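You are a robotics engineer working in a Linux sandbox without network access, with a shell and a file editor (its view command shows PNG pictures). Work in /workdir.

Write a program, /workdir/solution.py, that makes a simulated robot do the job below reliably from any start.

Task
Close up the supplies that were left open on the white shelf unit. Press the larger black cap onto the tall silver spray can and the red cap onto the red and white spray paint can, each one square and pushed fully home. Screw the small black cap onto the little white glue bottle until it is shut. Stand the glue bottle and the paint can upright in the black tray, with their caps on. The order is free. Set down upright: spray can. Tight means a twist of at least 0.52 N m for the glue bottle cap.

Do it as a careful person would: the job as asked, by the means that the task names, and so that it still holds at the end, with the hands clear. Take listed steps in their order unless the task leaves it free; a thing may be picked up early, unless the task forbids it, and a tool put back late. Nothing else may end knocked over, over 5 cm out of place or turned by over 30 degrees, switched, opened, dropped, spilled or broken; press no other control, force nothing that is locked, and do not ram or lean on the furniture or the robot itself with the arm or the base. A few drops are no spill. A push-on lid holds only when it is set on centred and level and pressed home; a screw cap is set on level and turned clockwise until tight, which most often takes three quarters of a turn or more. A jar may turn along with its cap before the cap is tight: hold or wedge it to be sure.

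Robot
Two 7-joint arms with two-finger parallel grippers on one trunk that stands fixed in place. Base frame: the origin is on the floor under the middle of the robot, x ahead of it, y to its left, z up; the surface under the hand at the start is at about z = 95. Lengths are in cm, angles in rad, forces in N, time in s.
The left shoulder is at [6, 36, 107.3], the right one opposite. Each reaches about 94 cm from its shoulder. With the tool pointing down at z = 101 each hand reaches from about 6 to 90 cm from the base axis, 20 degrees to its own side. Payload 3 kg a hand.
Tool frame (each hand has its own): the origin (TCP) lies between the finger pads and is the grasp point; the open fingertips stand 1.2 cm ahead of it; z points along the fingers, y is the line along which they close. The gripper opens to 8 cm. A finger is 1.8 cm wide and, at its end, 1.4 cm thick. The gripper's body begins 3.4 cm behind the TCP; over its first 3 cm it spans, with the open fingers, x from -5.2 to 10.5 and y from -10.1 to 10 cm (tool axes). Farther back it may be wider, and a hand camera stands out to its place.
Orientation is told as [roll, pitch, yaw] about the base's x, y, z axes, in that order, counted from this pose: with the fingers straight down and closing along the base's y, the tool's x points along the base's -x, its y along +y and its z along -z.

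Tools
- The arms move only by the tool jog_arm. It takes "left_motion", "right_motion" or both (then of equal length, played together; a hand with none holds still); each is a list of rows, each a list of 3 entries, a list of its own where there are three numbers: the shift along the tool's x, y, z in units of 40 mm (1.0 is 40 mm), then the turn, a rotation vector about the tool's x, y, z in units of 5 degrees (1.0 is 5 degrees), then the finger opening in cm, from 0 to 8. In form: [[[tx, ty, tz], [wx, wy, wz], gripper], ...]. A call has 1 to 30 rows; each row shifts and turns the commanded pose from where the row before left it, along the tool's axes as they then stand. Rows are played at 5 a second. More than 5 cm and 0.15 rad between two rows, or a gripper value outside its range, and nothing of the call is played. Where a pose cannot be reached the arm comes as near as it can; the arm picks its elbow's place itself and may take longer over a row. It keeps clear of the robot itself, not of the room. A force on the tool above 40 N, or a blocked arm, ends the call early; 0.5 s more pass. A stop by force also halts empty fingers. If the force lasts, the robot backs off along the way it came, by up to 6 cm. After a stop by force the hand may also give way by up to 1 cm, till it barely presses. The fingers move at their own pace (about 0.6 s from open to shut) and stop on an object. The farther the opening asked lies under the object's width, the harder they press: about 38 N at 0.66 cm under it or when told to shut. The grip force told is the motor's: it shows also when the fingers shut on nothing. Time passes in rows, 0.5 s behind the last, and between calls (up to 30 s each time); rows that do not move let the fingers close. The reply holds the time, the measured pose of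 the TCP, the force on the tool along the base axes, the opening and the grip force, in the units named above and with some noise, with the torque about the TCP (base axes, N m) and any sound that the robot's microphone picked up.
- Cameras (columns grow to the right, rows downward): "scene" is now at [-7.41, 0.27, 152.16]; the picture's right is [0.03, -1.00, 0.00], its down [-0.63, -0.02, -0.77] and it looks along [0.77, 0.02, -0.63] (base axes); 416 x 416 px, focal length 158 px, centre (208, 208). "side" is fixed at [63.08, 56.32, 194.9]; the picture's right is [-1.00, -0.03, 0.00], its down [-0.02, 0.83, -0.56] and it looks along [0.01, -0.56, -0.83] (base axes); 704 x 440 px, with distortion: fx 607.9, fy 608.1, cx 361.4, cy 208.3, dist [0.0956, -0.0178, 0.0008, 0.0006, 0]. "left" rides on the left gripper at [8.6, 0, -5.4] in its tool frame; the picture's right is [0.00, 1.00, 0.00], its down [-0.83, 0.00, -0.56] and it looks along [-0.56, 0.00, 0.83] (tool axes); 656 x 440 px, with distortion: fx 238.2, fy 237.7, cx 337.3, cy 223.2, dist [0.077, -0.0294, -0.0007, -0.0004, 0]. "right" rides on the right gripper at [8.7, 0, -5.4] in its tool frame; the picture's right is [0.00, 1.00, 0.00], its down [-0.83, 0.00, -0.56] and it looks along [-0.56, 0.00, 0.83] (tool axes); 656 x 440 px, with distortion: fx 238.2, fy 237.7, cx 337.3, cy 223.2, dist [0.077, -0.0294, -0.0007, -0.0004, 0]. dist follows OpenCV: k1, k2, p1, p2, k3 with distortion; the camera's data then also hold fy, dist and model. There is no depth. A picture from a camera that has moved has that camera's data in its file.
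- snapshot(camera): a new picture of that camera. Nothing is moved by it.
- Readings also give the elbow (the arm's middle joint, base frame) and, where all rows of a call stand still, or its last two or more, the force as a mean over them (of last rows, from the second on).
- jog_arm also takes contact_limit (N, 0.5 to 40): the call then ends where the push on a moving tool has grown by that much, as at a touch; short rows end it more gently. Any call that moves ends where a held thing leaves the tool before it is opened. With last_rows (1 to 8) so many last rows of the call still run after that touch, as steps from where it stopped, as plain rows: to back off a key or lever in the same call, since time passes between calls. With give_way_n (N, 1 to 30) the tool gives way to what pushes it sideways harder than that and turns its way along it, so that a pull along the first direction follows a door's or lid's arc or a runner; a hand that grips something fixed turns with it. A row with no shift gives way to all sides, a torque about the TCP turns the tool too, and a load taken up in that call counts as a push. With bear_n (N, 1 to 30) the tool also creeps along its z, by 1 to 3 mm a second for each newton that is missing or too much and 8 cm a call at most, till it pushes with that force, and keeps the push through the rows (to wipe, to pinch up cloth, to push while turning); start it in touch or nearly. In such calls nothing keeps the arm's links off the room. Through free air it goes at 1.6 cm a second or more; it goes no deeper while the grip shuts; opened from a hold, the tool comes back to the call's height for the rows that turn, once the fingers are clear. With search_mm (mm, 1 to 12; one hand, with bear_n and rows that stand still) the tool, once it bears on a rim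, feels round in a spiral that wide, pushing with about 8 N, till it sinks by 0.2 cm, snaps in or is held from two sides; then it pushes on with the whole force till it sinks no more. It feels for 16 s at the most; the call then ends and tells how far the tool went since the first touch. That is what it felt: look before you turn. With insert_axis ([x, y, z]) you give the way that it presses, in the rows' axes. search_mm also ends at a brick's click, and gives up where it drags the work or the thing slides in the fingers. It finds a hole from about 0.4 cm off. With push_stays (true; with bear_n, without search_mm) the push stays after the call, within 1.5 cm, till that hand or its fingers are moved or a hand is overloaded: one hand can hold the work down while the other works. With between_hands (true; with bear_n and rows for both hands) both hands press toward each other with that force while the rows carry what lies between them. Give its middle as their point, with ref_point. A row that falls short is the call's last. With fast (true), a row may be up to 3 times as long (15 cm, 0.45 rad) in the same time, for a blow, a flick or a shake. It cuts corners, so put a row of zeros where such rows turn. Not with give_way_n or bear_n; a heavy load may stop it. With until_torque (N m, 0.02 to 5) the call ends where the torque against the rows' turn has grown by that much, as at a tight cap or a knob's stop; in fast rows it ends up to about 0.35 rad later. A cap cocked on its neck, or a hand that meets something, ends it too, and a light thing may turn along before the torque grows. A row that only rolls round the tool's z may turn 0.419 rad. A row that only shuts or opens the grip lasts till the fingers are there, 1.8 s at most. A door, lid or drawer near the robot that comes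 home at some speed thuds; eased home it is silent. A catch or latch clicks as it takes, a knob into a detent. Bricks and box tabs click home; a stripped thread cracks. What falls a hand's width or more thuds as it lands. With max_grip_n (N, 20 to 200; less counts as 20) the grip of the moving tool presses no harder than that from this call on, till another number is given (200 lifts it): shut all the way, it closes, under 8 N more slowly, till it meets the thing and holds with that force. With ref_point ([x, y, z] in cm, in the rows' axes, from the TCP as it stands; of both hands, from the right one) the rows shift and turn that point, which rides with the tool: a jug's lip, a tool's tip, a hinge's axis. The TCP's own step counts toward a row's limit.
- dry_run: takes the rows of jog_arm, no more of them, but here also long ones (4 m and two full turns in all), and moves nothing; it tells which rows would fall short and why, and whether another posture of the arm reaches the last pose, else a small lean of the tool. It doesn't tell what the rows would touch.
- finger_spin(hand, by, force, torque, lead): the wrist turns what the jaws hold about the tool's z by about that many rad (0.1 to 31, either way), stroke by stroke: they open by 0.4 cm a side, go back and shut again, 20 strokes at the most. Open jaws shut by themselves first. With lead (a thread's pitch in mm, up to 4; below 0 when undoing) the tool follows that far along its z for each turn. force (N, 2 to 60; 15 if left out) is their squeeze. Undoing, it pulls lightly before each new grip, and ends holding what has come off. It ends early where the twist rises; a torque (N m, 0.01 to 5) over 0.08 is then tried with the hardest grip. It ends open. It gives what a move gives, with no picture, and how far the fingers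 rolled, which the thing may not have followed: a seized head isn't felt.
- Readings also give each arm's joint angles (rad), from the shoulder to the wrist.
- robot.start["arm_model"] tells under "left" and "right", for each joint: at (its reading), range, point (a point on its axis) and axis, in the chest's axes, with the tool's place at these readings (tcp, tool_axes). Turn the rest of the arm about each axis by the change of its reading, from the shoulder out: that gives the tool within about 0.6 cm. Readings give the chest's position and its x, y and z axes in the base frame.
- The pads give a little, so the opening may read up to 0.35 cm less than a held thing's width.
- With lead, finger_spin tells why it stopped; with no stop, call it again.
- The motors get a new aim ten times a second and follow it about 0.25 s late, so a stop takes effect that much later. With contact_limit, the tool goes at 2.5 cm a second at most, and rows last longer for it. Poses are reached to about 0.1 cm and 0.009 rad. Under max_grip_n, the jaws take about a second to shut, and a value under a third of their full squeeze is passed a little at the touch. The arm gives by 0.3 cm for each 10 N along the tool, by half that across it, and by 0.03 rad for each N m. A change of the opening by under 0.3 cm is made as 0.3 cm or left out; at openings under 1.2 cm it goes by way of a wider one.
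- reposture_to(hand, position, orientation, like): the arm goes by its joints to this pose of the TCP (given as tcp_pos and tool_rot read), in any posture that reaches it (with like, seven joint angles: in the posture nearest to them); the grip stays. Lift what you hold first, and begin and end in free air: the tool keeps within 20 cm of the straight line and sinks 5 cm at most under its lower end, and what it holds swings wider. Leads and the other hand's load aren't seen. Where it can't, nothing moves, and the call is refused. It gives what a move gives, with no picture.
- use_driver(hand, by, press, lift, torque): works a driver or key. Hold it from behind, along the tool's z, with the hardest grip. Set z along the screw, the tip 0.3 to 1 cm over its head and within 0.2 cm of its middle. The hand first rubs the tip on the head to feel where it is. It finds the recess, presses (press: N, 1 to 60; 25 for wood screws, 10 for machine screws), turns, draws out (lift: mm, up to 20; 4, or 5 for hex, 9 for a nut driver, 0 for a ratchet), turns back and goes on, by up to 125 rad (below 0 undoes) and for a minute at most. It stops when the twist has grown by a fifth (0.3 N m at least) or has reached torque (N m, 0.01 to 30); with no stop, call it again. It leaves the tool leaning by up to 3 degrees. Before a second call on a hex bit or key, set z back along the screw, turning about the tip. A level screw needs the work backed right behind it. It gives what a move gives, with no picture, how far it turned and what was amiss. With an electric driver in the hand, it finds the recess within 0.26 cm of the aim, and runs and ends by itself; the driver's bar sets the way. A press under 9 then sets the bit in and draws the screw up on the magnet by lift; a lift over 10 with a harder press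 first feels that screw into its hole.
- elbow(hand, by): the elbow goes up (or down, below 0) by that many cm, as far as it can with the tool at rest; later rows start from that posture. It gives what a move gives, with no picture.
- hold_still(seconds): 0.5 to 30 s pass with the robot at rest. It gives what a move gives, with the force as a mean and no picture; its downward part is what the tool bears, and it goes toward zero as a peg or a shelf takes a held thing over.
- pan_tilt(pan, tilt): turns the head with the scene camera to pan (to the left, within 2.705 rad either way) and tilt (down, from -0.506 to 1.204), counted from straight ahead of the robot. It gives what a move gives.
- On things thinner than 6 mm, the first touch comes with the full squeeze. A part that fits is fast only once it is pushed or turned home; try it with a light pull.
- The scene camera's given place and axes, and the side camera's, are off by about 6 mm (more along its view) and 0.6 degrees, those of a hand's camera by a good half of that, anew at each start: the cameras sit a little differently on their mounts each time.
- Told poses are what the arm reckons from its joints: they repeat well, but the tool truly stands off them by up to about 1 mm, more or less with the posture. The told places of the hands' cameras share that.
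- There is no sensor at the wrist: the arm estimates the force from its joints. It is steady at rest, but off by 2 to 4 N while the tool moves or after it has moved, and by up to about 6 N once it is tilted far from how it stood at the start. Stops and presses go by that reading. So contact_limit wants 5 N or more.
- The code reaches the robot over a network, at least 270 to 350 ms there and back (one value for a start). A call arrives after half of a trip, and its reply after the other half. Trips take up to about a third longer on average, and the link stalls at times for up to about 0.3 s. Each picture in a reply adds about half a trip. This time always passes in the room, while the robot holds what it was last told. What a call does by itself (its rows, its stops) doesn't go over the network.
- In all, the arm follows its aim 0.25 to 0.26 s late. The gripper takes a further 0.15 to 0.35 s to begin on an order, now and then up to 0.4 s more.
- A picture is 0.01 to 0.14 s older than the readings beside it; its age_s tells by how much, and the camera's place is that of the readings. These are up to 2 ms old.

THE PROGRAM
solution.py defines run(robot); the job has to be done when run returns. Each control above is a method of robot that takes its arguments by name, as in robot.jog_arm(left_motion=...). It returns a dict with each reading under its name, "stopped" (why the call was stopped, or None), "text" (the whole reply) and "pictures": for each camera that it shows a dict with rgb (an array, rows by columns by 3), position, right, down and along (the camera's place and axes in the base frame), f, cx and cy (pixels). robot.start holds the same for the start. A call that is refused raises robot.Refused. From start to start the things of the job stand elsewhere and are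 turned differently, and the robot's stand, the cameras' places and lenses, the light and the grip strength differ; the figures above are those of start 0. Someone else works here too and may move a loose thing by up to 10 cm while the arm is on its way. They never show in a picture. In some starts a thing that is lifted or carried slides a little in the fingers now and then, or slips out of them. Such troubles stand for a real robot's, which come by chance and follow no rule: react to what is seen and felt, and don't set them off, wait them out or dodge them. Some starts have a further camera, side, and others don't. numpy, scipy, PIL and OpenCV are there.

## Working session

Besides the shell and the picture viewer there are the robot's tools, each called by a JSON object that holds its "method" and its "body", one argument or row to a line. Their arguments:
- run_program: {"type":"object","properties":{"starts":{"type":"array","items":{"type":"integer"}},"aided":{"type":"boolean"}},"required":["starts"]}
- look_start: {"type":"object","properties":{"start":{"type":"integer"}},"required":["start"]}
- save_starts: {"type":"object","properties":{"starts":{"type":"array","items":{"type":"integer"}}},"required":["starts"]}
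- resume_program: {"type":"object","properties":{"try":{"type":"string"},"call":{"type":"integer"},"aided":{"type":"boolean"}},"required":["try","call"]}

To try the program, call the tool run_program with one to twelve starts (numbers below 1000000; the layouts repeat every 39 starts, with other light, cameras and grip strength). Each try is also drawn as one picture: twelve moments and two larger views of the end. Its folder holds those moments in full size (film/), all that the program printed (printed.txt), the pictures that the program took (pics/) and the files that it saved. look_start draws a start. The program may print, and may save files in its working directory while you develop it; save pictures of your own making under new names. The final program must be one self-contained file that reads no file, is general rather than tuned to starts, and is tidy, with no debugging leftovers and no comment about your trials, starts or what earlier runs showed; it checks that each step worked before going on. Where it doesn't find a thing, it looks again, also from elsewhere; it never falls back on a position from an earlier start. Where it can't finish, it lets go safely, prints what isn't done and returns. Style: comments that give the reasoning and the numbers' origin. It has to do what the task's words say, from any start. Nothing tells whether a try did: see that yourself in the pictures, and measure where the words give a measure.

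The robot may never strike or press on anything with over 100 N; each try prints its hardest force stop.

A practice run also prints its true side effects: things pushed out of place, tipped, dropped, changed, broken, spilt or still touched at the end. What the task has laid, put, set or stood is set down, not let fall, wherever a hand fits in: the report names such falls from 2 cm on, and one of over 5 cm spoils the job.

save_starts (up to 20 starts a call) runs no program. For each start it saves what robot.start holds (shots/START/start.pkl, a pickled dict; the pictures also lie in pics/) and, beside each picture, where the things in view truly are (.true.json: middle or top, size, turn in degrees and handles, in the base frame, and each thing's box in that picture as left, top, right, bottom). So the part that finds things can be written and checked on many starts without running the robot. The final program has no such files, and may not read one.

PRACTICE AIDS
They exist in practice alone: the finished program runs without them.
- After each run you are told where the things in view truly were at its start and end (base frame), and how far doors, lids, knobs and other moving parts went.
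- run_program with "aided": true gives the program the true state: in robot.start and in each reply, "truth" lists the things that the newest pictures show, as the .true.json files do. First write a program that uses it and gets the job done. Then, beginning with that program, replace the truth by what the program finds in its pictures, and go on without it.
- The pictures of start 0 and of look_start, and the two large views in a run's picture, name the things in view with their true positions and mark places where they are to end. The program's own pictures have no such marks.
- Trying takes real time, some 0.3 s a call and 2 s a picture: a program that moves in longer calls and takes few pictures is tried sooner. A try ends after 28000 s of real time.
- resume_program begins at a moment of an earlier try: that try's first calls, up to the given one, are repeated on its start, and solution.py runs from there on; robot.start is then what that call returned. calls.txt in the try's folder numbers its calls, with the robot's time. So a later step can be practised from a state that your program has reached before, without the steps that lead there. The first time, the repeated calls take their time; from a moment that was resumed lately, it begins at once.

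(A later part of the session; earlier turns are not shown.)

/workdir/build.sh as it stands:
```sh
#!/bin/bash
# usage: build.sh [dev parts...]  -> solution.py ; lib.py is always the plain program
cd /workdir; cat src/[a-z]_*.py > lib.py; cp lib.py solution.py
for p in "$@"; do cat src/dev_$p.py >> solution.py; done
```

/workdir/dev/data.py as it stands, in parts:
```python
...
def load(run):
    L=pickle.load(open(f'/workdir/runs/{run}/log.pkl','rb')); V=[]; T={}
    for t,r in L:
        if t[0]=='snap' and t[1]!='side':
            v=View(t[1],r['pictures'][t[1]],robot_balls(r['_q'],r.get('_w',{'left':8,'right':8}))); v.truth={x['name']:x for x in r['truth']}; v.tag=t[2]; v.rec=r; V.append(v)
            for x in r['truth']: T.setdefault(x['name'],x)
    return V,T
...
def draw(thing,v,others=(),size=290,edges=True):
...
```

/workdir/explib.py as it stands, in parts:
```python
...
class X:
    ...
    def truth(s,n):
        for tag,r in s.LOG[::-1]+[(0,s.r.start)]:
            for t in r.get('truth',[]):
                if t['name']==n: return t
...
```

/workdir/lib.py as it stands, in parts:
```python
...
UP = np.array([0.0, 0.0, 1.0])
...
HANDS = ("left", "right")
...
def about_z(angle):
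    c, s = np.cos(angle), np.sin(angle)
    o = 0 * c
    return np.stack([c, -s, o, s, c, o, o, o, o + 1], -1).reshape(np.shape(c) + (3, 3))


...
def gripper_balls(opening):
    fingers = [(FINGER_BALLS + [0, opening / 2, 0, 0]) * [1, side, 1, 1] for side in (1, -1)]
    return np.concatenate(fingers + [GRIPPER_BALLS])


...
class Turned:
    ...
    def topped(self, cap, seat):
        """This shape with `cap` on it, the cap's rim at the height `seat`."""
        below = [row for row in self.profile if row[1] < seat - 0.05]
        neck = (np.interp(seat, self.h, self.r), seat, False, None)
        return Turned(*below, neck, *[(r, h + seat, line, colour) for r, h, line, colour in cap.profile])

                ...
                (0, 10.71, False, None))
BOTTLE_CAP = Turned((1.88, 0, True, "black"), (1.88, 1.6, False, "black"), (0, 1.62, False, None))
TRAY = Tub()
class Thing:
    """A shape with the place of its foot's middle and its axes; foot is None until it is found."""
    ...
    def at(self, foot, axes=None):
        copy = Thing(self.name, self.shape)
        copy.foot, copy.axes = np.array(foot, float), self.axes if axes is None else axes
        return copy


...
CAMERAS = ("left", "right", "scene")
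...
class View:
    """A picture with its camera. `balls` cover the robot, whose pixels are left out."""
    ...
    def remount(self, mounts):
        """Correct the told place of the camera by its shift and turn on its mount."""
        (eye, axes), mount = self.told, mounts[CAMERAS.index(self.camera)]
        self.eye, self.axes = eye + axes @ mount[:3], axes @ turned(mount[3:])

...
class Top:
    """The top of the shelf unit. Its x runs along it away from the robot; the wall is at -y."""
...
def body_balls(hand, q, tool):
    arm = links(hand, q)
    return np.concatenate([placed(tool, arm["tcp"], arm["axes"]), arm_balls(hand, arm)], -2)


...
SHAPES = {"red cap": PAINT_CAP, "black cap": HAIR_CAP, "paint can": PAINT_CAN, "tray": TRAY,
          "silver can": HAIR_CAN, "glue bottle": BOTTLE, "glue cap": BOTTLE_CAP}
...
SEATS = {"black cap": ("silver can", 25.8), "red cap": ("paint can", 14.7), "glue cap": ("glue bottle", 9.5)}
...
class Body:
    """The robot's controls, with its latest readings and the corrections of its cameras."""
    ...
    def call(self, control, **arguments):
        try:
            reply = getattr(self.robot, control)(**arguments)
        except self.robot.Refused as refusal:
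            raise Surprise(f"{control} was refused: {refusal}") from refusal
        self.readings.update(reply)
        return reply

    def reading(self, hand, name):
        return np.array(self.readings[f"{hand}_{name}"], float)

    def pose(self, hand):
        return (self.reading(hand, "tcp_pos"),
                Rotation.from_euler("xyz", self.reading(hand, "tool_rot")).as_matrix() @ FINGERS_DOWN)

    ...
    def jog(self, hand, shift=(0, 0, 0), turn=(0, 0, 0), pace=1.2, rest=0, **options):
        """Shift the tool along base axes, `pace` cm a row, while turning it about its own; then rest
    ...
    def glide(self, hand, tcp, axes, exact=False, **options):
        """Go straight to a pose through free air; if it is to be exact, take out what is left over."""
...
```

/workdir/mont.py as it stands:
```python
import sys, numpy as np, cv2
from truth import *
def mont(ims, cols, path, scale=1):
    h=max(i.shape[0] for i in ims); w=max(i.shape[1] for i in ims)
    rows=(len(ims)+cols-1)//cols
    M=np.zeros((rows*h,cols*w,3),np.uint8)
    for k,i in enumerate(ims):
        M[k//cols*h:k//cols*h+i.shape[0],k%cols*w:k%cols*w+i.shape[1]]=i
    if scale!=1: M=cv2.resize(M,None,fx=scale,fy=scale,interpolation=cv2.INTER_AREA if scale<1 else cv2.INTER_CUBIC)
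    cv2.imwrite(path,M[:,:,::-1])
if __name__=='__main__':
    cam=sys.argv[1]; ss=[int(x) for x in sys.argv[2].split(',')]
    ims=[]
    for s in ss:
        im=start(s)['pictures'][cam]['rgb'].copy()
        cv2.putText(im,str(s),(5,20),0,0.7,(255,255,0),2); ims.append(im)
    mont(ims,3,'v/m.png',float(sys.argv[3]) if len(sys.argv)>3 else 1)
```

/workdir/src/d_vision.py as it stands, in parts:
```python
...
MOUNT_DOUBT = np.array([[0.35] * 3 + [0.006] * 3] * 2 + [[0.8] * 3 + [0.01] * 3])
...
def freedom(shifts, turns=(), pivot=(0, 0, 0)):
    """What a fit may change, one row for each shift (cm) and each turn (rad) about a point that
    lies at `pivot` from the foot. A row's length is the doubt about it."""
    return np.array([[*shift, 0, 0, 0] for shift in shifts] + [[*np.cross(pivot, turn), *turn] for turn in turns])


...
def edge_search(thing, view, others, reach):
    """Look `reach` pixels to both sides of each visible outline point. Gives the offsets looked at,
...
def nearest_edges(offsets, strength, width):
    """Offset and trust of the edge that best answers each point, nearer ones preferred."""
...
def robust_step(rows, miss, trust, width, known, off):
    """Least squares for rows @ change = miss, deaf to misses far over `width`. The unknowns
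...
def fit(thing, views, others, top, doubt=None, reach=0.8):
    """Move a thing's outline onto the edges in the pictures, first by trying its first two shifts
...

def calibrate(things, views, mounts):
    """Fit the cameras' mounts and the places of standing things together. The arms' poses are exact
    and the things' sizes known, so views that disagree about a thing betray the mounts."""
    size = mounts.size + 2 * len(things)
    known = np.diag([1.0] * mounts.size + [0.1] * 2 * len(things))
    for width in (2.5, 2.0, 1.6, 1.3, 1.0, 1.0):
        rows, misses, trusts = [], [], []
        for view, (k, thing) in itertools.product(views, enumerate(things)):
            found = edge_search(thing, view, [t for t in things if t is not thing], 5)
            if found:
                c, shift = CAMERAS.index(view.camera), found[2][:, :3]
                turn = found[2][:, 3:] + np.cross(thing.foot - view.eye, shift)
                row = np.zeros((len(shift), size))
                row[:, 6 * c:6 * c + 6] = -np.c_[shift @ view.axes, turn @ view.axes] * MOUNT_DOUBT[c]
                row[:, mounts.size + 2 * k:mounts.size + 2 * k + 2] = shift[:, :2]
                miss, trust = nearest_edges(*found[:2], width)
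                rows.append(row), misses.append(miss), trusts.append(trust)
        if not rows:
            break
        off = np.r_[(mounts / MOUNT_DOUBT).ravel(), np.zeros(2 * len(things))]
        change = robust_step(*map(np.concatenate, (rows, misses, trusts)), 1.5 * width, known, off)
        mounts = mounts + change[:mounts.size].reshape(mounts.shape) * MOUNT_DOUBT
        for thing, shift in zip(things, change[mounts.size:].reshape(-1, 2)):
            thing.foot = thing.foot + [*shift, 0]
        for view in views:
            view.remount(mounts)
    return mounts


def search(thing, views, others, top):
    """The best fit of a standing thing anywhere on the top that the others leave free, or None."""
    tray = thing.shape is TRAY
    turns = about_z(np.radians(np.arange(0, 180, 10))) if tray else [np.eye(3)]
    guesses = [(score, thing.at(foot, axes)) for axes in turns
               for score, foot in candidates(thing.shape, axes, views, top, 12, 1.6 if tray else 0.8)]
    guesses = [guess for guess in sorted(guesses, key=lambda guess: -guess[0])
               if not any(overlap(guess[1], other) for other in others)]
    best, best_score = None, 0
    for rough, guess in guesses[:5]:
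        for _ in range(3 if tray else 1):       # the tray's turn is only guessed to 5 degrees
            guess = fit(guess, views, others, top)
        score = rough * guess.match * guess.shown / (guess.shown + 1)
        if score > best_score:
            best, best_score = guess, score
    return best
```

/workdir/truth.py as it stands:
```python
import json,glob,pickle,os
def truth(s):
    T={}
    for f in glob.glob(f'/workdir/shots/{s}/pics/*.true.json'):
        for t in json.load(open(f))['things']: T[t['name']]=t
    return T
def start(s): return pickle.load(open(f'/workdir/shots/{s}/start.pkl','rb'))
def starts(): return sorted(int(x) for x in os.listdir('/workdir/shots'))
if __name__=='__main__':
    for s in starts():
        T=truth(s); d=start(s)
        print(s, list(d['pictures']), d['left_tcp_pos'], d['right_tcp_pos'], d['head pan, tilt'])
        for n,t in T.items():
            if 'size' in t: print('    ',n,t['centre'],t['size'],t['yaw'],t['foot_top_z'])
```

```bash
cd /workdir && grep -v "rep [lr]" runs/012_start22/log.txt | cut -c1-150
```

```text
== survey
#3 snap left
#10 snap left
#14 snap left
#18 snap left
#23 snap right
#27 snap right
#29 snap right
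#36 snap right
#39 snap scene
   red cap [34.2, 3.9] m0.74 s11.4 err[0.3, -0.6, -0.2]mm tilt0.0/0 (old)
   black cap [49.1, 18.9] m0.74 s12.0 err[0.3, 0.5, 0.0]mm tilt0.0/0 (old)
   paint can [45.9, 4.5] m0.54 s11.9 err[0.2, -0.4, 0.5]mm tilt0.0/0
   tray [73.3, -4.2] m0.84 s11.6 err[1.5, -0.3, 0.0]mm tilt0.0/0
   silver can [61.7, 26.2] m0.75 s8.8 err[1.0, 1.0, 0.5]mm tilt0.0/0
   glue bottle [57.4, -25.4] m0.60 s11.0 err[1.2, -1.8, 0.6]mm tilt0.0/0
   glue cap [41.4, -8.8] m0.89 s10.6 err[0.5, -0.3, 0.1]mm tilt0.0/0 (old)
== take red cap right lean-0 cost1.1 to[45.9, 4.5, 109.7]
#40 jog r t99.9 p[30.04, -48.04, 137.99] F[1.6, -0.1, 1.8] Tz0.03,0.0 w8.0,0.1
#47 snap right
   FIT confirm red cap m0.50 s1.00 moved[2.2, 0.6, 0.0] err[2.5, 0.0, -0.2]mm tilt0.0/0
#48 jog r t118.3 p[34.47, 4.0, 98.91] F[1.3, 0.7, 2.6] Tz0.11,-0.12 w8.0,0.1
#49 jog r t120.9 p[34.48, 4.04, 99.01] F[2.0, 0.0, 3.7] Tz0.08,-0.12 w6.04,16.0
#50 jog r t122.7 p[34.49, 4.01, 102.39] F[1.4, -0.5, -0.5] Tz0.09,-0.1 w6.04,16.5
== press_cap right
#53 snap right red cap->[42.3, 2.3, 119.4]t0
   FIT confirm paint can m0.40 s1.00 moved[0.8, -0.8, 0.0] err[1.0, -1.2, 0.5]mm tilt0.0/0
#54 jog r t129.4 p[46.03, 4.35, 117.85] F[2.7, -0.4, -0.4] Tz0.15,0.0 w6.55,19.9
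#55 snap right red cap->[45.9, 4.2, 116.4]t0
   FIT gauge red cap m0.46 s0.81 moved[4.0, 1.9, 2.0] err[4.8, 3.2, 3.3]mm tilt1.4/0
== lower right
#56 jog r t131.9 p[45.71, 4.2, 114.27] F[3.8, -0.3, 3.5] Tz0.17,0.05 w6.59,18.3
#57 jog r t132.9 p[45.64, 4.25, 114.17] F[3.0, 0.4, 2.0] Tz0.15,0.04 w6.59,18.6
#58 jog r t134.0 p[45.67, 4.16, 114.18] F[2.5, -0.1, 2.1] Tz0.19,0.04 w6.59,18.6
#59 jog r t135.7 p[45.73, 4.23, 114.09] F[2.9, 0.7, 4.8] Tz0.2,0.03 w6.59,18.1
#60 jog r t137.4 p[45.7, 4.27, 113.92] F[3.4, 1.4, 3.4] Tz0.15,0.04 w6.59,18.0
#61 jog r t139.1 p[45.63, 4.22, 113.89] F[2.1, 1.4, 5.9] Tz0.18,0.03 w6.59,18.8
#62 jog r t140.8 p[45.7, 4.26, 113.84] F[2.9, -0.4, 8.0] Tz0.15,0.04 w6.59,18.2
#63 jog r t142.5 p[45.67, 4.23, 113.83] F[3.3, 0.8, 9.6] Tz0.13,0.04 w6.59,18.2
#64 jog r t144.1 p[45.66, 4.22, 113.83] F[3.2, 1.4, 11.3] Tz0.15,0.04 w6.59,18.7
#65 jog r t145.8 p[45.7, 4.24, 113.8] F[5.0, 1.1, 14.6] Tz0.09,0.03 w6.59,18.4
#66 jog r t147.6 p[45.73, 4.26, 113.77] F[4.3, 1.5, 17.1] Tz0.08,0.02 w6.59,18.3
#67 jog r t149.2 p[45.75, 4.29, 113.73] F[3.7, 1.4, 18.3] Tz0.07,0.03 w6.59,17.8 HEARD snap
#68 jog r t150.9 p[45.74, 4.26, 113.72] F[5.9, 2.6, 21.4] Tz0.03,0.03 w6.59,18.4
#69 jog r t152.6 p[45.74, 4.25, 113.7] F[4.9, 3.3, 23.3] Tz0.04,0.03 w6.59,18.2
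#70 jog r t154.3 p[45.71, 4.27, 113.28] F[5.2, 1.6, 20.2] Tz0.0,0.03 w6.59,18.5
#71 jog r t156.1 p[45.76, 4.3, 113.27] F[4.9, 1.1, 22.4] Tz0.03,0.03 w6.59,18.2
#72 jog r t157.8 p[45.7, 4.27, 112.99] F[5.2, 0.5, 21.3] Tz-0.02,0.03 w6.59,18.4
#73 jog r t159.4 p[45.7, 4.27, 112.99] F[3.3, -0.2, 22.1] Tz-0.02,0.03 w6.59,18.6
#74 jog r t161.1 p[45.69, 4.26, 112.83] F[1.4, 0.7, 23.0] Tz0.04,0.04 w6.59,18.1
== let_go right
#75 jog r t162.2 p[45.69, 4.26, 112.83] F[2.7, 2.2, 15.1] Tz0.05,0.03 w6.59,18.0
#76 jog r t164.3 p[45.69, 4.26, 112.83] F[1.1, 0.9, 2.5] Tz0.04,0.03 w8.0,0.0
#77 jog r t166.5 p[45.8, 4.2, 119.63] F[1.5, -0.5, 0.1] Tz0.05,0.04 w8.0,0.0
#78 snap right red cap->[45.8, 4.4, 112.3]t0
   FIT confirm paint can m0.47 s1.00 moved[1.2, -0.6, 0.0] err[3.2, -0.8, 0.5]mm tilt0.0/0
== take black cap left lean-0 cost1.6 to[61.7, 26.2, 120.8]
#83 jog l t182.2 p[29.96, 47.99, 137.99] F[0.7, 0.5, 0.4] Tz-0.08,0.0 w7.22,0.1
#87 snap left
   FIT confirm black cap m0.74 s1.00 moved[0.3, 0.1, 0.0] err[0.6, 0.6, 0.0]mm tilt0.0/0
#88 jog l t194.6 p[49.14, 18.83, 98.1] F[0.0, -0.5, -0.2] Tz0.01,-0.14 w7.22,0.0
#89 jog l t195.6 p[49.13, 18.83, 98.12] F[-0.3, -0.7, 0.1] Tz0.02,-0.12 w7.22,0.1
#90 jog l t196.7 p[49.21, 18.91, 98.18] F[-0.3, -0.9, -0.4] Tz0.02,-0.12 w7.22,0.1
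#91 jog l t199.0 p[49.22, 18.9, 98.14] F[-0.4, -0.8, -0.4] Tz-0.01,-0.15 w4.99,15.7
#92 jog l t200.9 p[49.19, 18.89, 101.68] F[0.8, 0.2, 0.5] Tz-0.11,-0.12 w4.99,14.9
== press_cap left
#96 snap left black cap->[58.0, 24.2, 130.1]t0
   FIT confirm silver can m0.59 s1.00 moved[0.6, -0.1, 0.0] err[1.5, 0.9, 0.5]mm tilt0.0/0
#97 jog l t210.5 p[61.76, 26.12, 127.2] F[1.1, 0.3, -0.3] Tz0.13,0.01 w5.58,18.5
#98 snap left black cap->[61.5, 26.1, 126.3]t0
   FIT gauge black cap m0.50 s0.75 moved[-1.3, -0.6, 0.7] err[1.1, -0.4, 0.2]mm tilt0.9/0
== lower left
#99 jog l t212.8 p[61.92, 26.25, 124.71] F[0.6, -0.9, 0.5] Tz-0.14,-0.01 w5.62,17.5
#100 jog l t214.5 p[61.93, 26.27, 124.53] F[-0.4, -0.1, 0.5] Tz-0.03,-0.01 w5.62,17.2
#101 jog l t216.2 p[61.92, 26.25, 124.38] F[-0.6, -0.1, 0.6] Tz-0.04,-0.01 w5.62,17.8
#102 jog l t217.9 p[61.93, 26.25, 124.25] F[-0.5, -0.1, 0.4] Tz-0.08,0.01 w5.62,17.1
#103 jog l t219.6 p[61.91, 26.23, 124.1] F[-0.8, -0.1, 0.5] Tz-0.05,0.01 w5.62,17.9
#104 jog l t221.2 p[61.89, 26.31, 124.08] F[-0.6, -0.7, 4.0] Tz-0.15,0.01 w5.62,18.0
#105 jog l t223.0 p[61.89, 26.29, 124.08] F[-0.9, -0.8, 6.1] Tz-0.08,0.01 w5.62,17.4
#106 jog l t224.8 p[61.88, 26.28, 124.07] F[-1.0, -0.8, 7.8] Tz-0.09,0.0 w5.62,17.4
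#107 jog l t226.4 p[61.86, 26.26, 124.06] F[-1.0, -1.1, 11.2] Tz-0.09,-0.01 w5.62,17.5
#108 jog l t228.0 p[61.86, 26.24, 124.06] F[-1.1, -1.1, 12.7] Tz-0.14,0.01 w5.62,17.0
#109 jog l t229.7 p[61.84, 26.24, 124.05] F[-0.6, -1.4, 15.7] Tz-0.1,0.0 w5.62,18.0
#110 jog l t231.4 p[61.87, 26.26, 124.03] F[-2.1, -2.1, 17.8] Tz-0.08,-0.01 w5.62,17.7
#111 jog l t233.1 p[61.84, 26.18, 123.94] F[-1.5, -1.5, 18.0] Tz0.03,0.0 w5.62,18.1 HEARD snap
#112 jog l t234.8 p[61.83, 26.19, 123.94] F[-1.1, -2.0, 20.7] Tz0.03,0.0 w5.62,17.8
== let_go left
#113 jog l t235.8 p[61.89, 26.24, 123.95] F[-1.9, -1.8, 11.7] Tz-0.12,-0.02 w5.62,17.6
#114 jog l t238.2 p[61.89, 26.24, 123.95] F[-1.4, -0.6, 0.0] Tz-0.05,0.02 w7.22,0.0
#115 jog l t240.4 p[61.98, 26.32, 130.72] F[0.0, 0.5, -0.1] Tz-0.08,-0.07 w7.22,0.1
#116 snap left black cap->[61.6, 26.1, 123.0]t0
   FIT confirm silver can m0.53 s1.00 moved[-0.3, -0.5, 0.0] err[1.2, 0.4, 0.5]mm tilt0.0/0
== take glue cap right lean-0 cost1.2 to[57.4, -25.4, 104.5]
#121 jog r t254.9 p[30.0, -47.99, 138.0] F[3.5, 0.6, 0.2] Tz0.02,-0.08 w5.38,0.1
#126 snap right
   FIT confirm glue cap m0.46 s1.00 moved[1.6, -0.1, 0.0] err[2.1, -0.4, 0.1]mm tilt0.0/0
#127 jog r t270.1 p[41.57, -8.81, 96.46] F[0.6, -1.1, 1.8] Tz-0.13,-0.03 w5.38,0.1
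#128 jog r t271.2 p[41.57, -8.81, 96.47] F[0.6, -1.1, 1.8] Tz-0.15,-0.04 w5.38,0.0
#129 jog r t272.3 p[41.48, -8.78, 96.45] F[2.6, 0.1, 0.4] Tz-0.1,-0.03 w5.38,0.0
#130 jog r t274.2 p[41.48, -8.78, 96.45] F[2.7, 0.0, 0.3] Tz-0.09,-0.03 w3.71,28.6
#131 jog r t276.1 p[41.44, -8.82, 100.03] F[2.6, -0.2, 0.0] Tz-0.02,-0.02 w3.71,29.1
== start_thread right
#133 snap right glue cap->[53.2, -25.3, 112.9]t0
   FIT confirm glue bottle m0.65 s1.00 moved[1.5, 0.2, 0.0] err[2.8, -1.6, 0.6]mm tilt0.0/0
#134 jog r t282.1 p[57.59, -25.52, 108.13] F[1.1, -0.3, 0.3] Tz-0.07,-0.04 w3.71,29.0
#135 snap right glue cap->[57.4, -25.5, 107.5]t1
   FIT gauge glue cap m0.38 s0.62 moved[6.3, -0.3, 2.9] err[8.1, -0.5, 2.6]mm tilt0.1/1
== lower right
#136 jog r t283.9 p[56.86, -25.32, 107.67] F[1.7, 2.7, 1.4] Tz0.08,-0.04 w3.71,28.6
#137 jog r t284.9 p[57.0, -25.34, 107.71] F[1.2, 1.4, -0.4] Tz0.12,-0.04 w3.71,28.7
#138 jog r t286.0 p[57.0, -25.31, 107.7] F[2.0, 0.7, -0.2] Tz0.04,-0.05 w3.71,28.6
#139 jog r t287.7 p[56.99, -25.32, 107.51] F[1.9, 0.1, 1.1] Tz0.07,-0.05 w3.71,29.3
#140 jog r t289.3 p[56.89, -25.33, 107.4] F[2.6, 0.3, 0.9] Tz0.02,-0.04 w3.71,29.0
#141 jog r t291.0 p[56.99, -25.3, 107.2] F[0.8, 0.5, 0.7] Tz0.07,-0.04 w3.71,28.9
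#142 jog r t292.7 p[57.0, -25.3, 107.17] F[2.1, -0.3, 2.1] Tz0.07,-0.04 w3.71,29.0
#143 jog r t294.3 p[56.98, -25.31, 107.16] F[3.5, -0.3, 7.5] Tz0.11,-0.08 w3.71,28.8
#144 jog r t296.4 p[56.98, -25.41, 107.16] F[2.5, -0.6, 10.2] Tz-0.05,-0.16 w3.71,29.1
#145 jog r t298.6 p[56.96, -25.4, 107.16] F[1.3, -1.1, 11.2] Tz-0.09,-0.15 w3.71,28.9
#146 jog r t300.7 p[56.97, -25.44, 107.16] F[1.8, -1.0, 8.6] Tz0.03,-0.12 w3.71,28.4
#147 jog r t302.8 p[56.93, -25.45, 107.16] F[-0.7, -1.0, 11.1] Tz0.11,-0.1 w3.71,29.3
#148 jog r t304.8 p[56.91, -25.43, 107.15] F[1.0, -0.9, 8.6] Tz-0.02,-0.1 w3.71,29.0
#149 jog r t306.7 p[56.9, -25.37, 109.23] F[0.5, 0.0, 0.0] Tz-0.07,-0.07 w3.71,29.6
!! SURPRISE the glue cap did not go into the thread
real 567s cpu 53s
```

View /workdir/runs/012_start22/film.png

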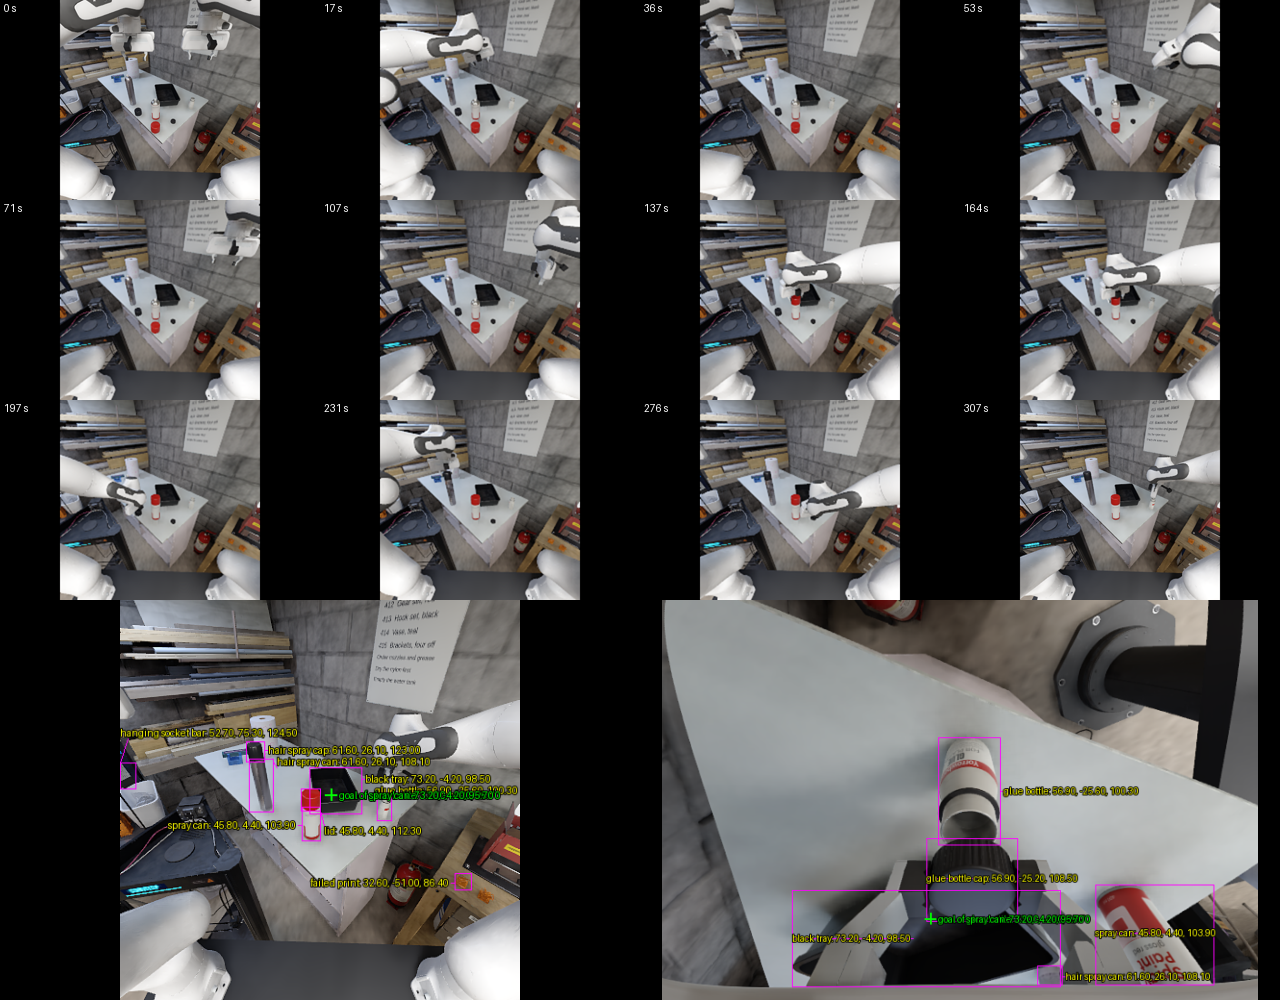

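```bash
cd /workdir && cat > dev/rl.py <<'E'
import pickle,sys,time,glob
from lib import *
from mont import mont
from data import draw
MAP={'hair spray can':'silver can','hair spray cap':'black cap','spray can':'paint can','lid':'red cap','glue bottle':'glue bottle','glue bottle cap':'glue cap','black tray':'tray'}
def loadrun(run):
    D=pickle.load(open(f'/workdir/runs/{run}/log.pkl','rb')); V={}
    top=Top.__new__(Top); top.middle,top.axes=D['top']
    st=D['start']
    snaps=[dict(n=-k,camera=c,picture=st['pictures'][c],truth=st.get('truth'),q={h:np.array(st[h+'_joint angles']) for h in HANDS},w={h:8 for h in HANDS},mounts=np.zeros((3,6)),things={},where=['start']) for k,c in enumerate(CAMERAS)]+D['snaps']
    for s in snaps:
        B=np.concatenate([body_balls(h,s['q'][h],gripper_balls(s['w'][h])) for h in HANDS])
        v=View(s['camera'],s['picture'],B); v.remount(s['mounts']); v.s=s; v.truth={MAP[t['name']]:t for t in s['truth'] or [] if t['name'] in MAP}; V[s['n']]=v
    return V,top
def true_thing(v,n):
    t=v.truth[n]; h=SHAPES[n].height if n!='silver can' else 26.3
    f=np.array(t['centre'])-h/2*UP
    if abs(f[2]-95)<.08: f[2]=95
    return Thing(n,SHAPES[n]).at(f,about_z(np.radians(t['yaw'])) if n=='tray' else None)
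def believed(v,n):
    f,a,h=v.s['things'][n]; sh=SHAPES[n]
    for cap,(can,seat) in SEATS.items():
        if can==n and h>sh.height+.1: sh=sh.topped(SHAPES[cap],seat)
    return Thing(n,sh).at(f,a)
E
python3 - <<'E'
import sys; sys.path.insert(0,'dev')
from rl import *
V,top=loadrun('012_start22'); ims=[]
print(V[47].s['mounts'].round(3))
for k,n in ((47,'red cap'),(55,'red cap'),(126,'glue cap'),(135,'glue cap'),(98,'black cap'),(133,'glue bottle')):
    ims.append(draw(true_thing(V[k],n),V[k],size=400))
mont(ims,3,'v/m.png')
E
```

```text
[[-0.174  0.175 -0.498 -0.003 -0.006  0.002]
 [-0.032  0.378 -0.208 -0.005 -0.001  0.005]
 [-0.152 -0.005  0.199 -0.011 -0.001 -0.013]]
```

View /workdir/v/m.png

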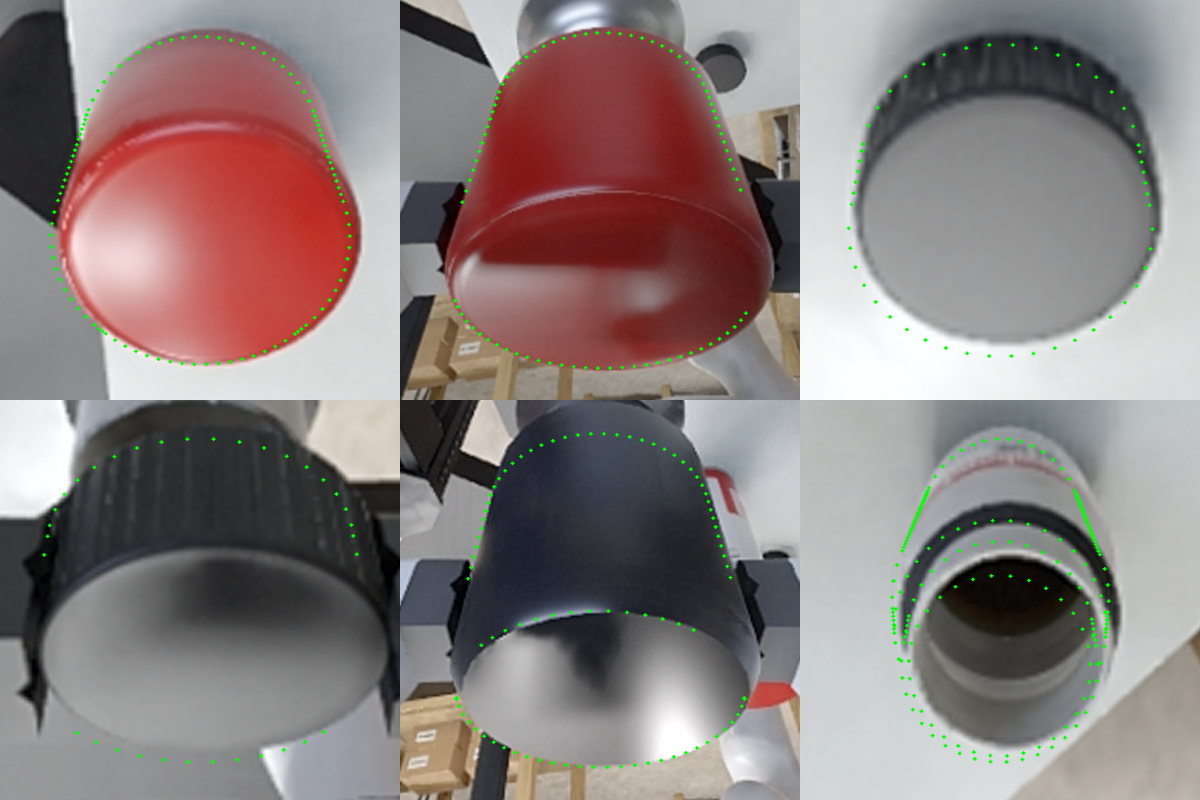

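```bash
cd /workdir && cat > src/dev_x1.py <<'E'

def run(robot):
    b=Body(robot); h='right'; b.opening[h]=0.0
    def T(r=None):
        r=r or b.call('snapshot',camera='side'); d={t['name']:t for t in r['truth']}
        return d['glue bottle'],d['glue bottle cap']
    def show(tag,r):
        B,C=T(r); print(tag,'z',b.pose(h)[0][2],'F',b.reading(h,'ft_force').tolist(),'d',np.round(np.subtract(C['centre'],B['centre']),1).tolist(),'yaw',B['yaw'],C['yaw'],'t',B['tilt'],C['tilt'],r.get('heard') or '')
    b.call('snapshot',camera=h)
    for off in (0.25,0.15,0.05):
        B,C=T(b.call('snapshot',camera=h)); p,R=b.pose(h)
        d=np.subtract(B['centre'],C['centre'])+[off,0,0]; d[2]=107.4-p[2]
        b.glide(h,p+d,R,exact=True); print('off',off)
        show('bear',b.jog(h,rest=3,bear_n=12))
        for k in range(4):
            show('turn',b.jog(h,turn=.4*UP,rest=1,bear_n=12))
        if b.pose(h)[0][2]<106.8: break
        b.jog(h,1.5*UP); b.jog(h,turn=-1.6*UP)
E
./build.sh x1
```

```text
(no output)
```

{"method": "resume_program", "body": {
  "try": "012_start22",
  "call": 134,
  "aided": true
}}

```text
start 22: the program ran to its end; ended at 312 s after 19 calls; force stops 0; side effects: ledge bottle/cap is still touched; picture: runs/013_start22/film.png
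truly, at the start (base frame, cm): hair spray can middle [61.6, 26.1, 108.1], turned 99.0 degrees; spray can middle [45.9, 4.5, 103.9], turned 37.0 degrees; glue bottle middle [57.3, -25.2, 100.3], turned 80.0 degrees; black tray middle [73.2, -4.2, 98.5], turned 99.0 degrees; hair spray button middle [61.6, 26.1, 122.5], slid to -0.0 (shut 0.0, open 0.4); hair spray cap middle [49.1, 18.8, 97.2], turned -45.0 degrees; lid middle [34.2, 4.0, 97.6], turned -45.0 degrees
truly, at the end (base frame, cm): hair spray can middle [61.6, 26.1, 108.1], turned 99.0 degrees; spray can middle [45.8, 4.4, 103.9], turned 37.0 degrees; glue bottle middle [57.4, -23.9, 100.4], turned -20.0 degrees; black tray middle [73.2, -4.2, 98.5], turned 99.0 degrees; glue bottle cap middle [57.4, -24.0, 105.5], turned -152.0 degrees; lid middle [45.8, 4.4, 112.3], turned -60.0 degrees; hanging socket bar middle [52.7, 75.3, 124.5], turned -105.0 degrees; delta printer plug middle [49.9, 76.0, 115.9], turned -105.0 degrees; hair spray cap middle [61.6, 26.1, 123.0], turned -78.0 degrees; hair spray button middle [61.6, 26.1, 122.5], slid to -0.0 (shut 0.0, open 0.4); failed print middle [32.6, -51.0, 86.4], turned -45.0 degrees
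truly, parts that move: hair spray button slides from 0 (shut) to 4 (open) mm: -0 at the start, -0 to -0 on the way, -0 at the end; scrap crusher front roller turns from 0 (shut) to 360 (open) degrees: -0 at the start, -0 to -0 on the way, -0 at the end
off 0.25
bear z 107.17 F [2.0, -1.3, 11.8] d [0.3, 0.0, 6.1] yaw 80.0 -61.0 t 0 0 
turn z 107.17 F [2.1, -4.1, 11.7] d [0.5, 0.0, 6.1] yaw 71.0 -83.0 t 0 0 
turn z 107.16 F [-0.8, -1.7, 12.2] d [0.7, -0.2, 6.2] yaw 57.0 -106.0 t 0 0 
turn z 107.17 F [0.3, -2.5, 13.7] d [0.7, -0.6, 6.1] yaw 45.0 -129.0 t 0 0 
turn z 107.17 F [0.3, -2.6, 12.1] d [0.7, -1.0, 6.1] yaw 32.0 -152.0 t 0 0 
off 0.15
bear z 107.13 F [-1.0, -3.3, 15.6] d [0.2, -0.1, 6.1] yaw 32.0 -60.0 t 0 1 
turn z 107.12 F [1.8, 1.2, 11.4] d [0.1, -0.1, 6.2] yaw 13.0 -83.0 t 0 1 
turn z 107.12 F [0.9, 2.1, 9.2] d [-0.1, -0.2, 6.2] yaw -6.0 -106.0 t 0 1 
turn z 106.22 F [-1.0, 1.5, 9.8] d [0.0, -0.1, 5.2] yaw -14.0 -129.0 t 1 1 
turn z 106.2 F [1.8, 0.9, 11.9] d [0.0, -0.1, 5.1] yaw -20.0 -152.0 t 1 1
```

```bash
cd /workdir && python3 - <<'E'
p='src/dev_x1.py'; s=open(p).read()
a=s.index('    for off in')
s=s[:a]+'''    for k in range(2):
        B,C=T(b.call('snapshot',camera=h)); p,R=b.pose(h)
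        d=np.subtract(B['centre'],C['centre']); d[2]=107.35-p[2]
        b.glide(h,p+d,R,exact=True)
    for k in range(4): show('down',b.jog(h,-.15*UP,rest=2))
    for k in range(7):
        show('turn',b.jog(h,turn=.08*UP,rest=2))
    b.jog(h,2*UP,pace=.5); show('lift',b.call('snapshot',camera=h))
'''
open(p,'w').write(s)
E
./build.sh x1
```

```text
(no output)
```

{"method": "resume_program", "body": {
  "try": "012_start22",
  "call": 134,
  "aided": true
}}

```text
start 22: the program ran to its end; ended at 308 s after 21 calls; force stops 0; side effects: ledge bottle/cap is still touched; picture: runs/014_start22/film.png
truly, at the start (base frame, cm): hair spray can middle [61.6, 26.1, 108.1], turned 99.0 degrees; spray can middle [45.9, 4.5, 103.9], turned 37.0 degrees; glue bottle middle [57.3, -25.2, 100.3], turned 80.0 degrees; black tray middle [73.2, -4.2, 98.5], turned 99.0 degrees; hair spray button middle [61.6, 26.1, 122.5], slid to -0.0 (shut 0.0, open 0.4); hair spray cap middle [49.1, 18.8, 97.2], turned -45.0 degrees; lid middle [34.2, 4.0, 97.6], turned -45.0 degrees
truly, at the end (base frame, cm): hair spray can middle [61.6, 26.1, 108.1], turned 99.0 degrees; spray can middle [45.8, 4.4, 103.9], turned 37.0 degrees; glue bottle middle [57.3, -25.2, 100.3], turned 80.0 degrees; black tray middle [73.2, -4.2, 98.5], turned 99.0 degrees; glue bottle cap middle [57.3, -25.1, 108.1], turned -92.0 degrees; lid middle [45.8, 4.4, 112.3], turned -60.0 degrees; hanging socket bar middle [52.7, 75.3, 124.5], turned -105.0 degrees; delta printer plug middle [49.9, 76.0, 115.9], turned -105.0 degrees; hair spray cap middle [61.6, 26.1, 123.0], turned -78.0 degrees; failed print middle [32.6, -51.0, 86.4], turned -45.0 degrees
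truly, parts that move: hair spray button slides from 0 (shut) to 4 (open) mm: -0 at the start, -0 to -0 on the way, -0 at the end
down z 107.24 F [-0.1, 0.4, -0.3] d [0.0, 0.0, 6.3] yaw 80.0 -61.0 t 0 1 
down z 107.1 F [2.4, 0.5, 1.3] d [-0.1, 0.0, 6.0] yaw 80.0 -61.0 t 0 0 
down z 106.97 F [2.2, -1.2, 0.0] d [-0.1, 0.0, 5.9] yaw 80.0 -61.0 t 0 0 
down z 106.81 F [1.3, -1.1, 0.7] d [-0.1, 0.0, 5.7] yaw 80.0 -61.0 t 0 0 
turn z 106.81 F [2.5, 1.0, 2.6] d [-0.1, 0.0, 5.7] yaw 80.0 -65.0 t 0 0 
turn z 106.81 F [1.7, -0.9, 0.4] d [0.0, 0.0, 5.7] yaw 80.0 -69.0 t 0 0 
turn z 106.81 F [2.1, -0.8, 2.2] d [0.0, 0.0, 5.7] yaw 80.0 -74.0 t 0 0 
turn z 106.82 F [1.0, -1.3, 1.2] d [0.0, 0.0, 5.7] yaw 80.0 -79.0 t 0 0 
turn z 106.81 F [1.0, 0.6, 0.4] d [0.0, 0.0, 5.7] yaw 80.0 -83.0 t 0 0 
turn z 106.81 F [0.7, -0.8, 0.7] d [0.0, 0.0, 5.7] yaw 80.0 -88.0 t 0 0 
turn z 106.79 F [1.2, -0.9, 2.7] d [-0.1, 0.1, 5.7] yaw 80.0 -92.0 t 0 0 
lift z 108.77 F [2.2, -0.8, -0.5] d [0.0, 0.1, 7.8] yaw 80.0 -92.0 t 0 0
```

```bash
cd /workdir
python3 - <<'E'
p='/workdir/src/d_vision.py'; s=open(p).read()
a=s.index('def calibrate('); b=s.index('def search(')
s=s[:a]+'''def calibrate(sightings, mounts, widths=(2.5, 2.0, 1.6, 1.3, 1.0, 1.0)):
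    """Fit the cameras' mounts and the places of standing things together. The arms' poses are exact
    and the things' sizes known, so views that disagree about a thing betray the mounts.
    A sighting is a view, a thing in it, and what may hide that thing."""
    things = list(dict.fromkeys(thing for _, thing, _ in sightings))
    size = mounts.size + 2 * len(things)
    known = np.diag([1.0] * mounts.size + [0.1] * 2 * len(things))
    for width in widths:
        rows, misses, trusts = [], [], []
        for view, thing, others in sightings:
            view.remount(mounts)
            found = edge_search(thing, view, others, 5)
            if found:
                c, k, shift = 6 * CAMERAS.index(view.camera), mounts.size + 2 * things.index(thing), found[2][:, :3]
                turn = found[2][:, 3:] + np.cross(thing.foot - view.eye, shift)
                row = np.zeros((len(shift), size))
                row[:, c:c + 6] = -np.c_[shift @ view.axes, turn @ view.axes] * MOUNT_DOUBT[c // 6]
                row[:, k:k + 2] = shift[:, :2]
                miss, trust = nearest_edges(*found[:2], width)
                rows.append(row), misses.append(miss), trusts.append(trust)
        if rows:
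            off = np.r_[(mounts / MOUNT_DOUBT).ravel(), np.zeros(2 * len(things))]
            change = robust_step(*map(np.concatenate, (rows, misses, trusts)), 1.5 * width, known, off)
            mounts = mounts + change[:mounts.size].reshape(mounts.shape) * MOUNT_DOUBT
            for thing, shift in zip(things, change[mounts.size:].reshape(-1, 2)):
                thing.foot = thing.foot + [*shift, 0]
    for view, _, _ in sightings:
        view.remount(mounts)
    return mounts


'''+s[b:]
open(p,'w').write(s)
p='/workdir/src/c_shapes.py'; s=open(p).read()
s=s.replace('(1.88, 1.6, False, "black")','(1.88, 1.6, True, "black")')
open(p,'w').write(s)
E
cat src/[a-z]_*.py > lib.py; cat > dev/c1.py <<'E'
from rl import *
V,top=loadrun(sys.argv[1]); first=min(k for k,v in V.items() if 'take' in v.s['where'])
S=[v for k,v in V.items() if k<first]; M=V[first].s['mounts']
TT={}
for k in sorted(V): 
    for n in V[k].truth: TT.setdefault(n,true_thing(V[k],n))
th={n:believed(V[first],n) for n in SHAPES}
def sg(v,n): return (v,th[n],[t for t in th.values() if t.name!=n])
sight=[sg(v,n) for v in S for n in th if n!='tray']
def rep(tag,M):
    out=[]
    for k,n in eval(sys.argv[2]):
        v=V[k]; v.remount(M); t=true_thing(v,n); o=[believed(v,x) for x in v.s['things'] if x!=n]
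        ax=v.s['pose'][v.camera][1]
        if t.foot[2]>95.3: f=fit(t,[v],o,top,freedom([.3*ax[:,0],.3*ax[:,2],.1*ax[:,1]]))
        else: f=fit(t,[v],o,top)
        out.append(f"{k}:{np.round((f.foot-t.foot)@ax*10,1).tolist()}m{f.match:.2f}".replace(' ',''))
    print(tag,M[1].round(3).tolist(),'\n   ',*out)
t=time.time(); M=calibrate(sight,M); print(time.time()-t); rep('survey',M)
for k,n in eval(sys.argv[3]):
    V[k].remount(M); th[n].foot=fit(th[n],[V[k]],[],top).foot*.5+th[n].foot*.5
    sight.append(sg(V[k],n)); M=calibrate(sight,M); rep(f'+{k}',M)
for n in th: th[n].foot=TT[n].foot.copy()
print({n:np.round((t.foot-TT[n].foot)[:2]*10,1).tolist() for n,t in th.items()})
E
python3 dev/c1.py 012_start22 "[(47,'red cap'),(53,'paint can'),(55,'red cap'),(126,'glue cap'),(133,'glue bottle'),(135,'glue cap')]" "[(47,'red cap'),(53,'paint can'),(126,'glue cap'),(133,'glue bottle')]"
```

```text
0.615943193435669
survey [-0.031, 0.385, -0.206, -0.005, -0.001, 0.006] 
    47:[-0.5,2.4,0.0]m0.54 53:[0.2,1.6,-0.0]m0.39 55:[2.5,1.0,-1.5]m0.73 126:[1.9,0.9,-0.0]m0.38 133:[2.7,1.6,0.0]m0.65 135:[0.4,0.4,1.2]m0.35
+47 [-0.129, 0.375, -0.138, -0.005, 0.001, 0.006] 
    47:[1.3,1.0,-0.0]m0.52 53:[-0.2,0.9,-0.0]m0.39 55:[2.2,0.2,-0.9]m0.74 126:[1.9,0.3,-0.0]m0.39 133:[2.5,0.9,0.0]m0.66 135:[1.1,1.0,0.9]m0.42
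+53 [-0.159, 0.356, -0.165, -0.005, 0.001, 0.006] 
    47:[1.5,0.8,-0.0]m0.50 53:[-0.1,0.8,-0.0]m0.39 55:[2.5,-0.0,-1.1]m0.74 126:[2.1,0.0,-0.0]m0.39 133:[2.7,0.7,0.0]m0.65 135:[1.3,0.9,0.8]m0.43
+126 [-0.129, 0.405, -0.148, -0.004, 0.001, 0.006] 
    47:[1.2,1.0,-0.0]m0.49 53:[-0.3,0.9,-0.0]m0.39 55:[2.1,0.2,-1.1]m0.74 126:[1.7,0.3,-0.0]m0.39 133:[2.3,0.9,0.0]m0.65 135:[4.5,0.5,-2.9]m0.36
+133 [-0.078, 0.448, -0.109, -0.003, -0.0, 0.004] 
    47:[0.7,1.4,-0.0]m0.51 53:[-0.5,1.2,-0.0]m0.38 55:[1.6,0.7,-1.0]m0.73 126:[1.3,0.6,-0.0]m0.39 133:[1.9,1.3,0.0]m0.66 135:[6.9,0.1,-2.1]m0.31
{'red cap': [0.0, 0.0], 'black cap': [0.0, 0.0], 'paint can': [0.0, 0.0], 'tray': [0.0, 0.0], 'silver can': [0.0, 0.0], 'glue bottle': [0.0, 0.0], 'glue cap': [0.0, 0.0]}
```

```bash
cd /workdir && cat >> dev/c1.py <<'E'
import lib
def oracle(sight,M):
    keep={t:t.foot.copy() for _,t,_ in sight}
    old=lib.robot_step=lib.robust_step
    def rs(rows,miss,trust,width,known,off):
        known=known.copy(); n=len(off); known[np.arange(18,n),np.arange(18,n)]=1e6
        return old(rows,miss,trust,width,known,off)
    lib.robust_step=rs; M=calibrate(sight,M); lib.robust_step=old
    return M
M=oracle(sight,M); rep('oracle',M)
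for v,t,o in sight:
    if v.camera=='right':
        f=fit(t,[v],o,top); d=(f.foot-t.foot)
        if f.shown>.5: print(v.s['n'],t.name[:8],np.round(d@v.s['pose']['right'][1]*10,1)[:2] if 'pose' in v.s else '',f'{f.match:.2f}',round(np.linalg.norm(t.foot-v.eye)),end=' | ')
E
python3 dev/c1.py 012_start22 "[(47,'red cap'),(53,'paint can'),(55,'red cap'),(126,'glue cap'),(133,'glue bottle'),(135,'glue cap')]" "[(47,'red cap'),(53,'paint can'),(126,'glue cap'),(133,'glue bottle')]" | tail -3
```

```text
oracle [-0.228, 0.646, -0.154, 0.001, 0.003, 0.006] 
    47:[-2.7,1.2,0.0]m0.54 53:[-0.0,0.5,-0.0]m0.45 55:[0.5,-0.5,-2.1]m0.74 126:[-0.2,-0.4,-0.0]m0.37 133:[0.9,0.2,0.0]m0.63 135:[7.2,-0.3,-4.1]m0.29
-1 red cap  0.79 56 | -1 black ca  0.31 64 | -1 paint ca  0.52 57 | -1 silver c  0.75 72 | -1 glue bot  0.54 55 | -1 glue cap  0.76 52 | 23 red cap [ 1.3 -1.1] 0.86 61 | 23 black ca [ 0.7 -0.5] 0.62 68 | 23 paint ca [ 0.3 -0.8] 0.62 58 | 23 silver c [-0.4 -1.2] 0.67 73 | 23 glue bot [ 1.1 -2. ] 0.56 45 | 23 glue cap [ 1.1 -1. ] 0.80 52 | 27 red cap [1.3 2. ] 0.66 55 | 27 black ca [0.2 0.8] 0.72 53 | 27 paint ca [0.3 0.8] 0.37 51 | 27 silver c [-0.2 -0.5] 0.63 54 | 27 glue cap [0.6 0.6] 0.65 53 | 29 red cap [0.3 1.4] 0.83 57 | 29 black ca [0.  0.4] 0.79 63 | 29 paint ca [-0.1  0.3] 0.51 55 | 29 glue bot [0.  1.7] 0.43 49 | 29 glue cap [0.6 0.9] 0.74 51 | 36 red cap [-0.5 -1.2] 0.79 45 | 36 black ca [-0.2  0.9] 0.78 50 | 36 paint ca [-2.6  1.2] 0.43 46 | 36 silver c [-1.5  3.1] 0.71 57 | 36 glue bot [-2.3 -1.4] 0.62 55 | 36 glue cap [-0.5 -0.2] 0.75 46 | 47 red cap [-2.7  1.2] 0.54 19 | 53 paint ca [-0.   0.4] 0.45 32 | 126 glue cap [-0.2 -0.4] 0.37 17 | 133 glue bot [0.9 0.2] 0.62 25 | 
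```

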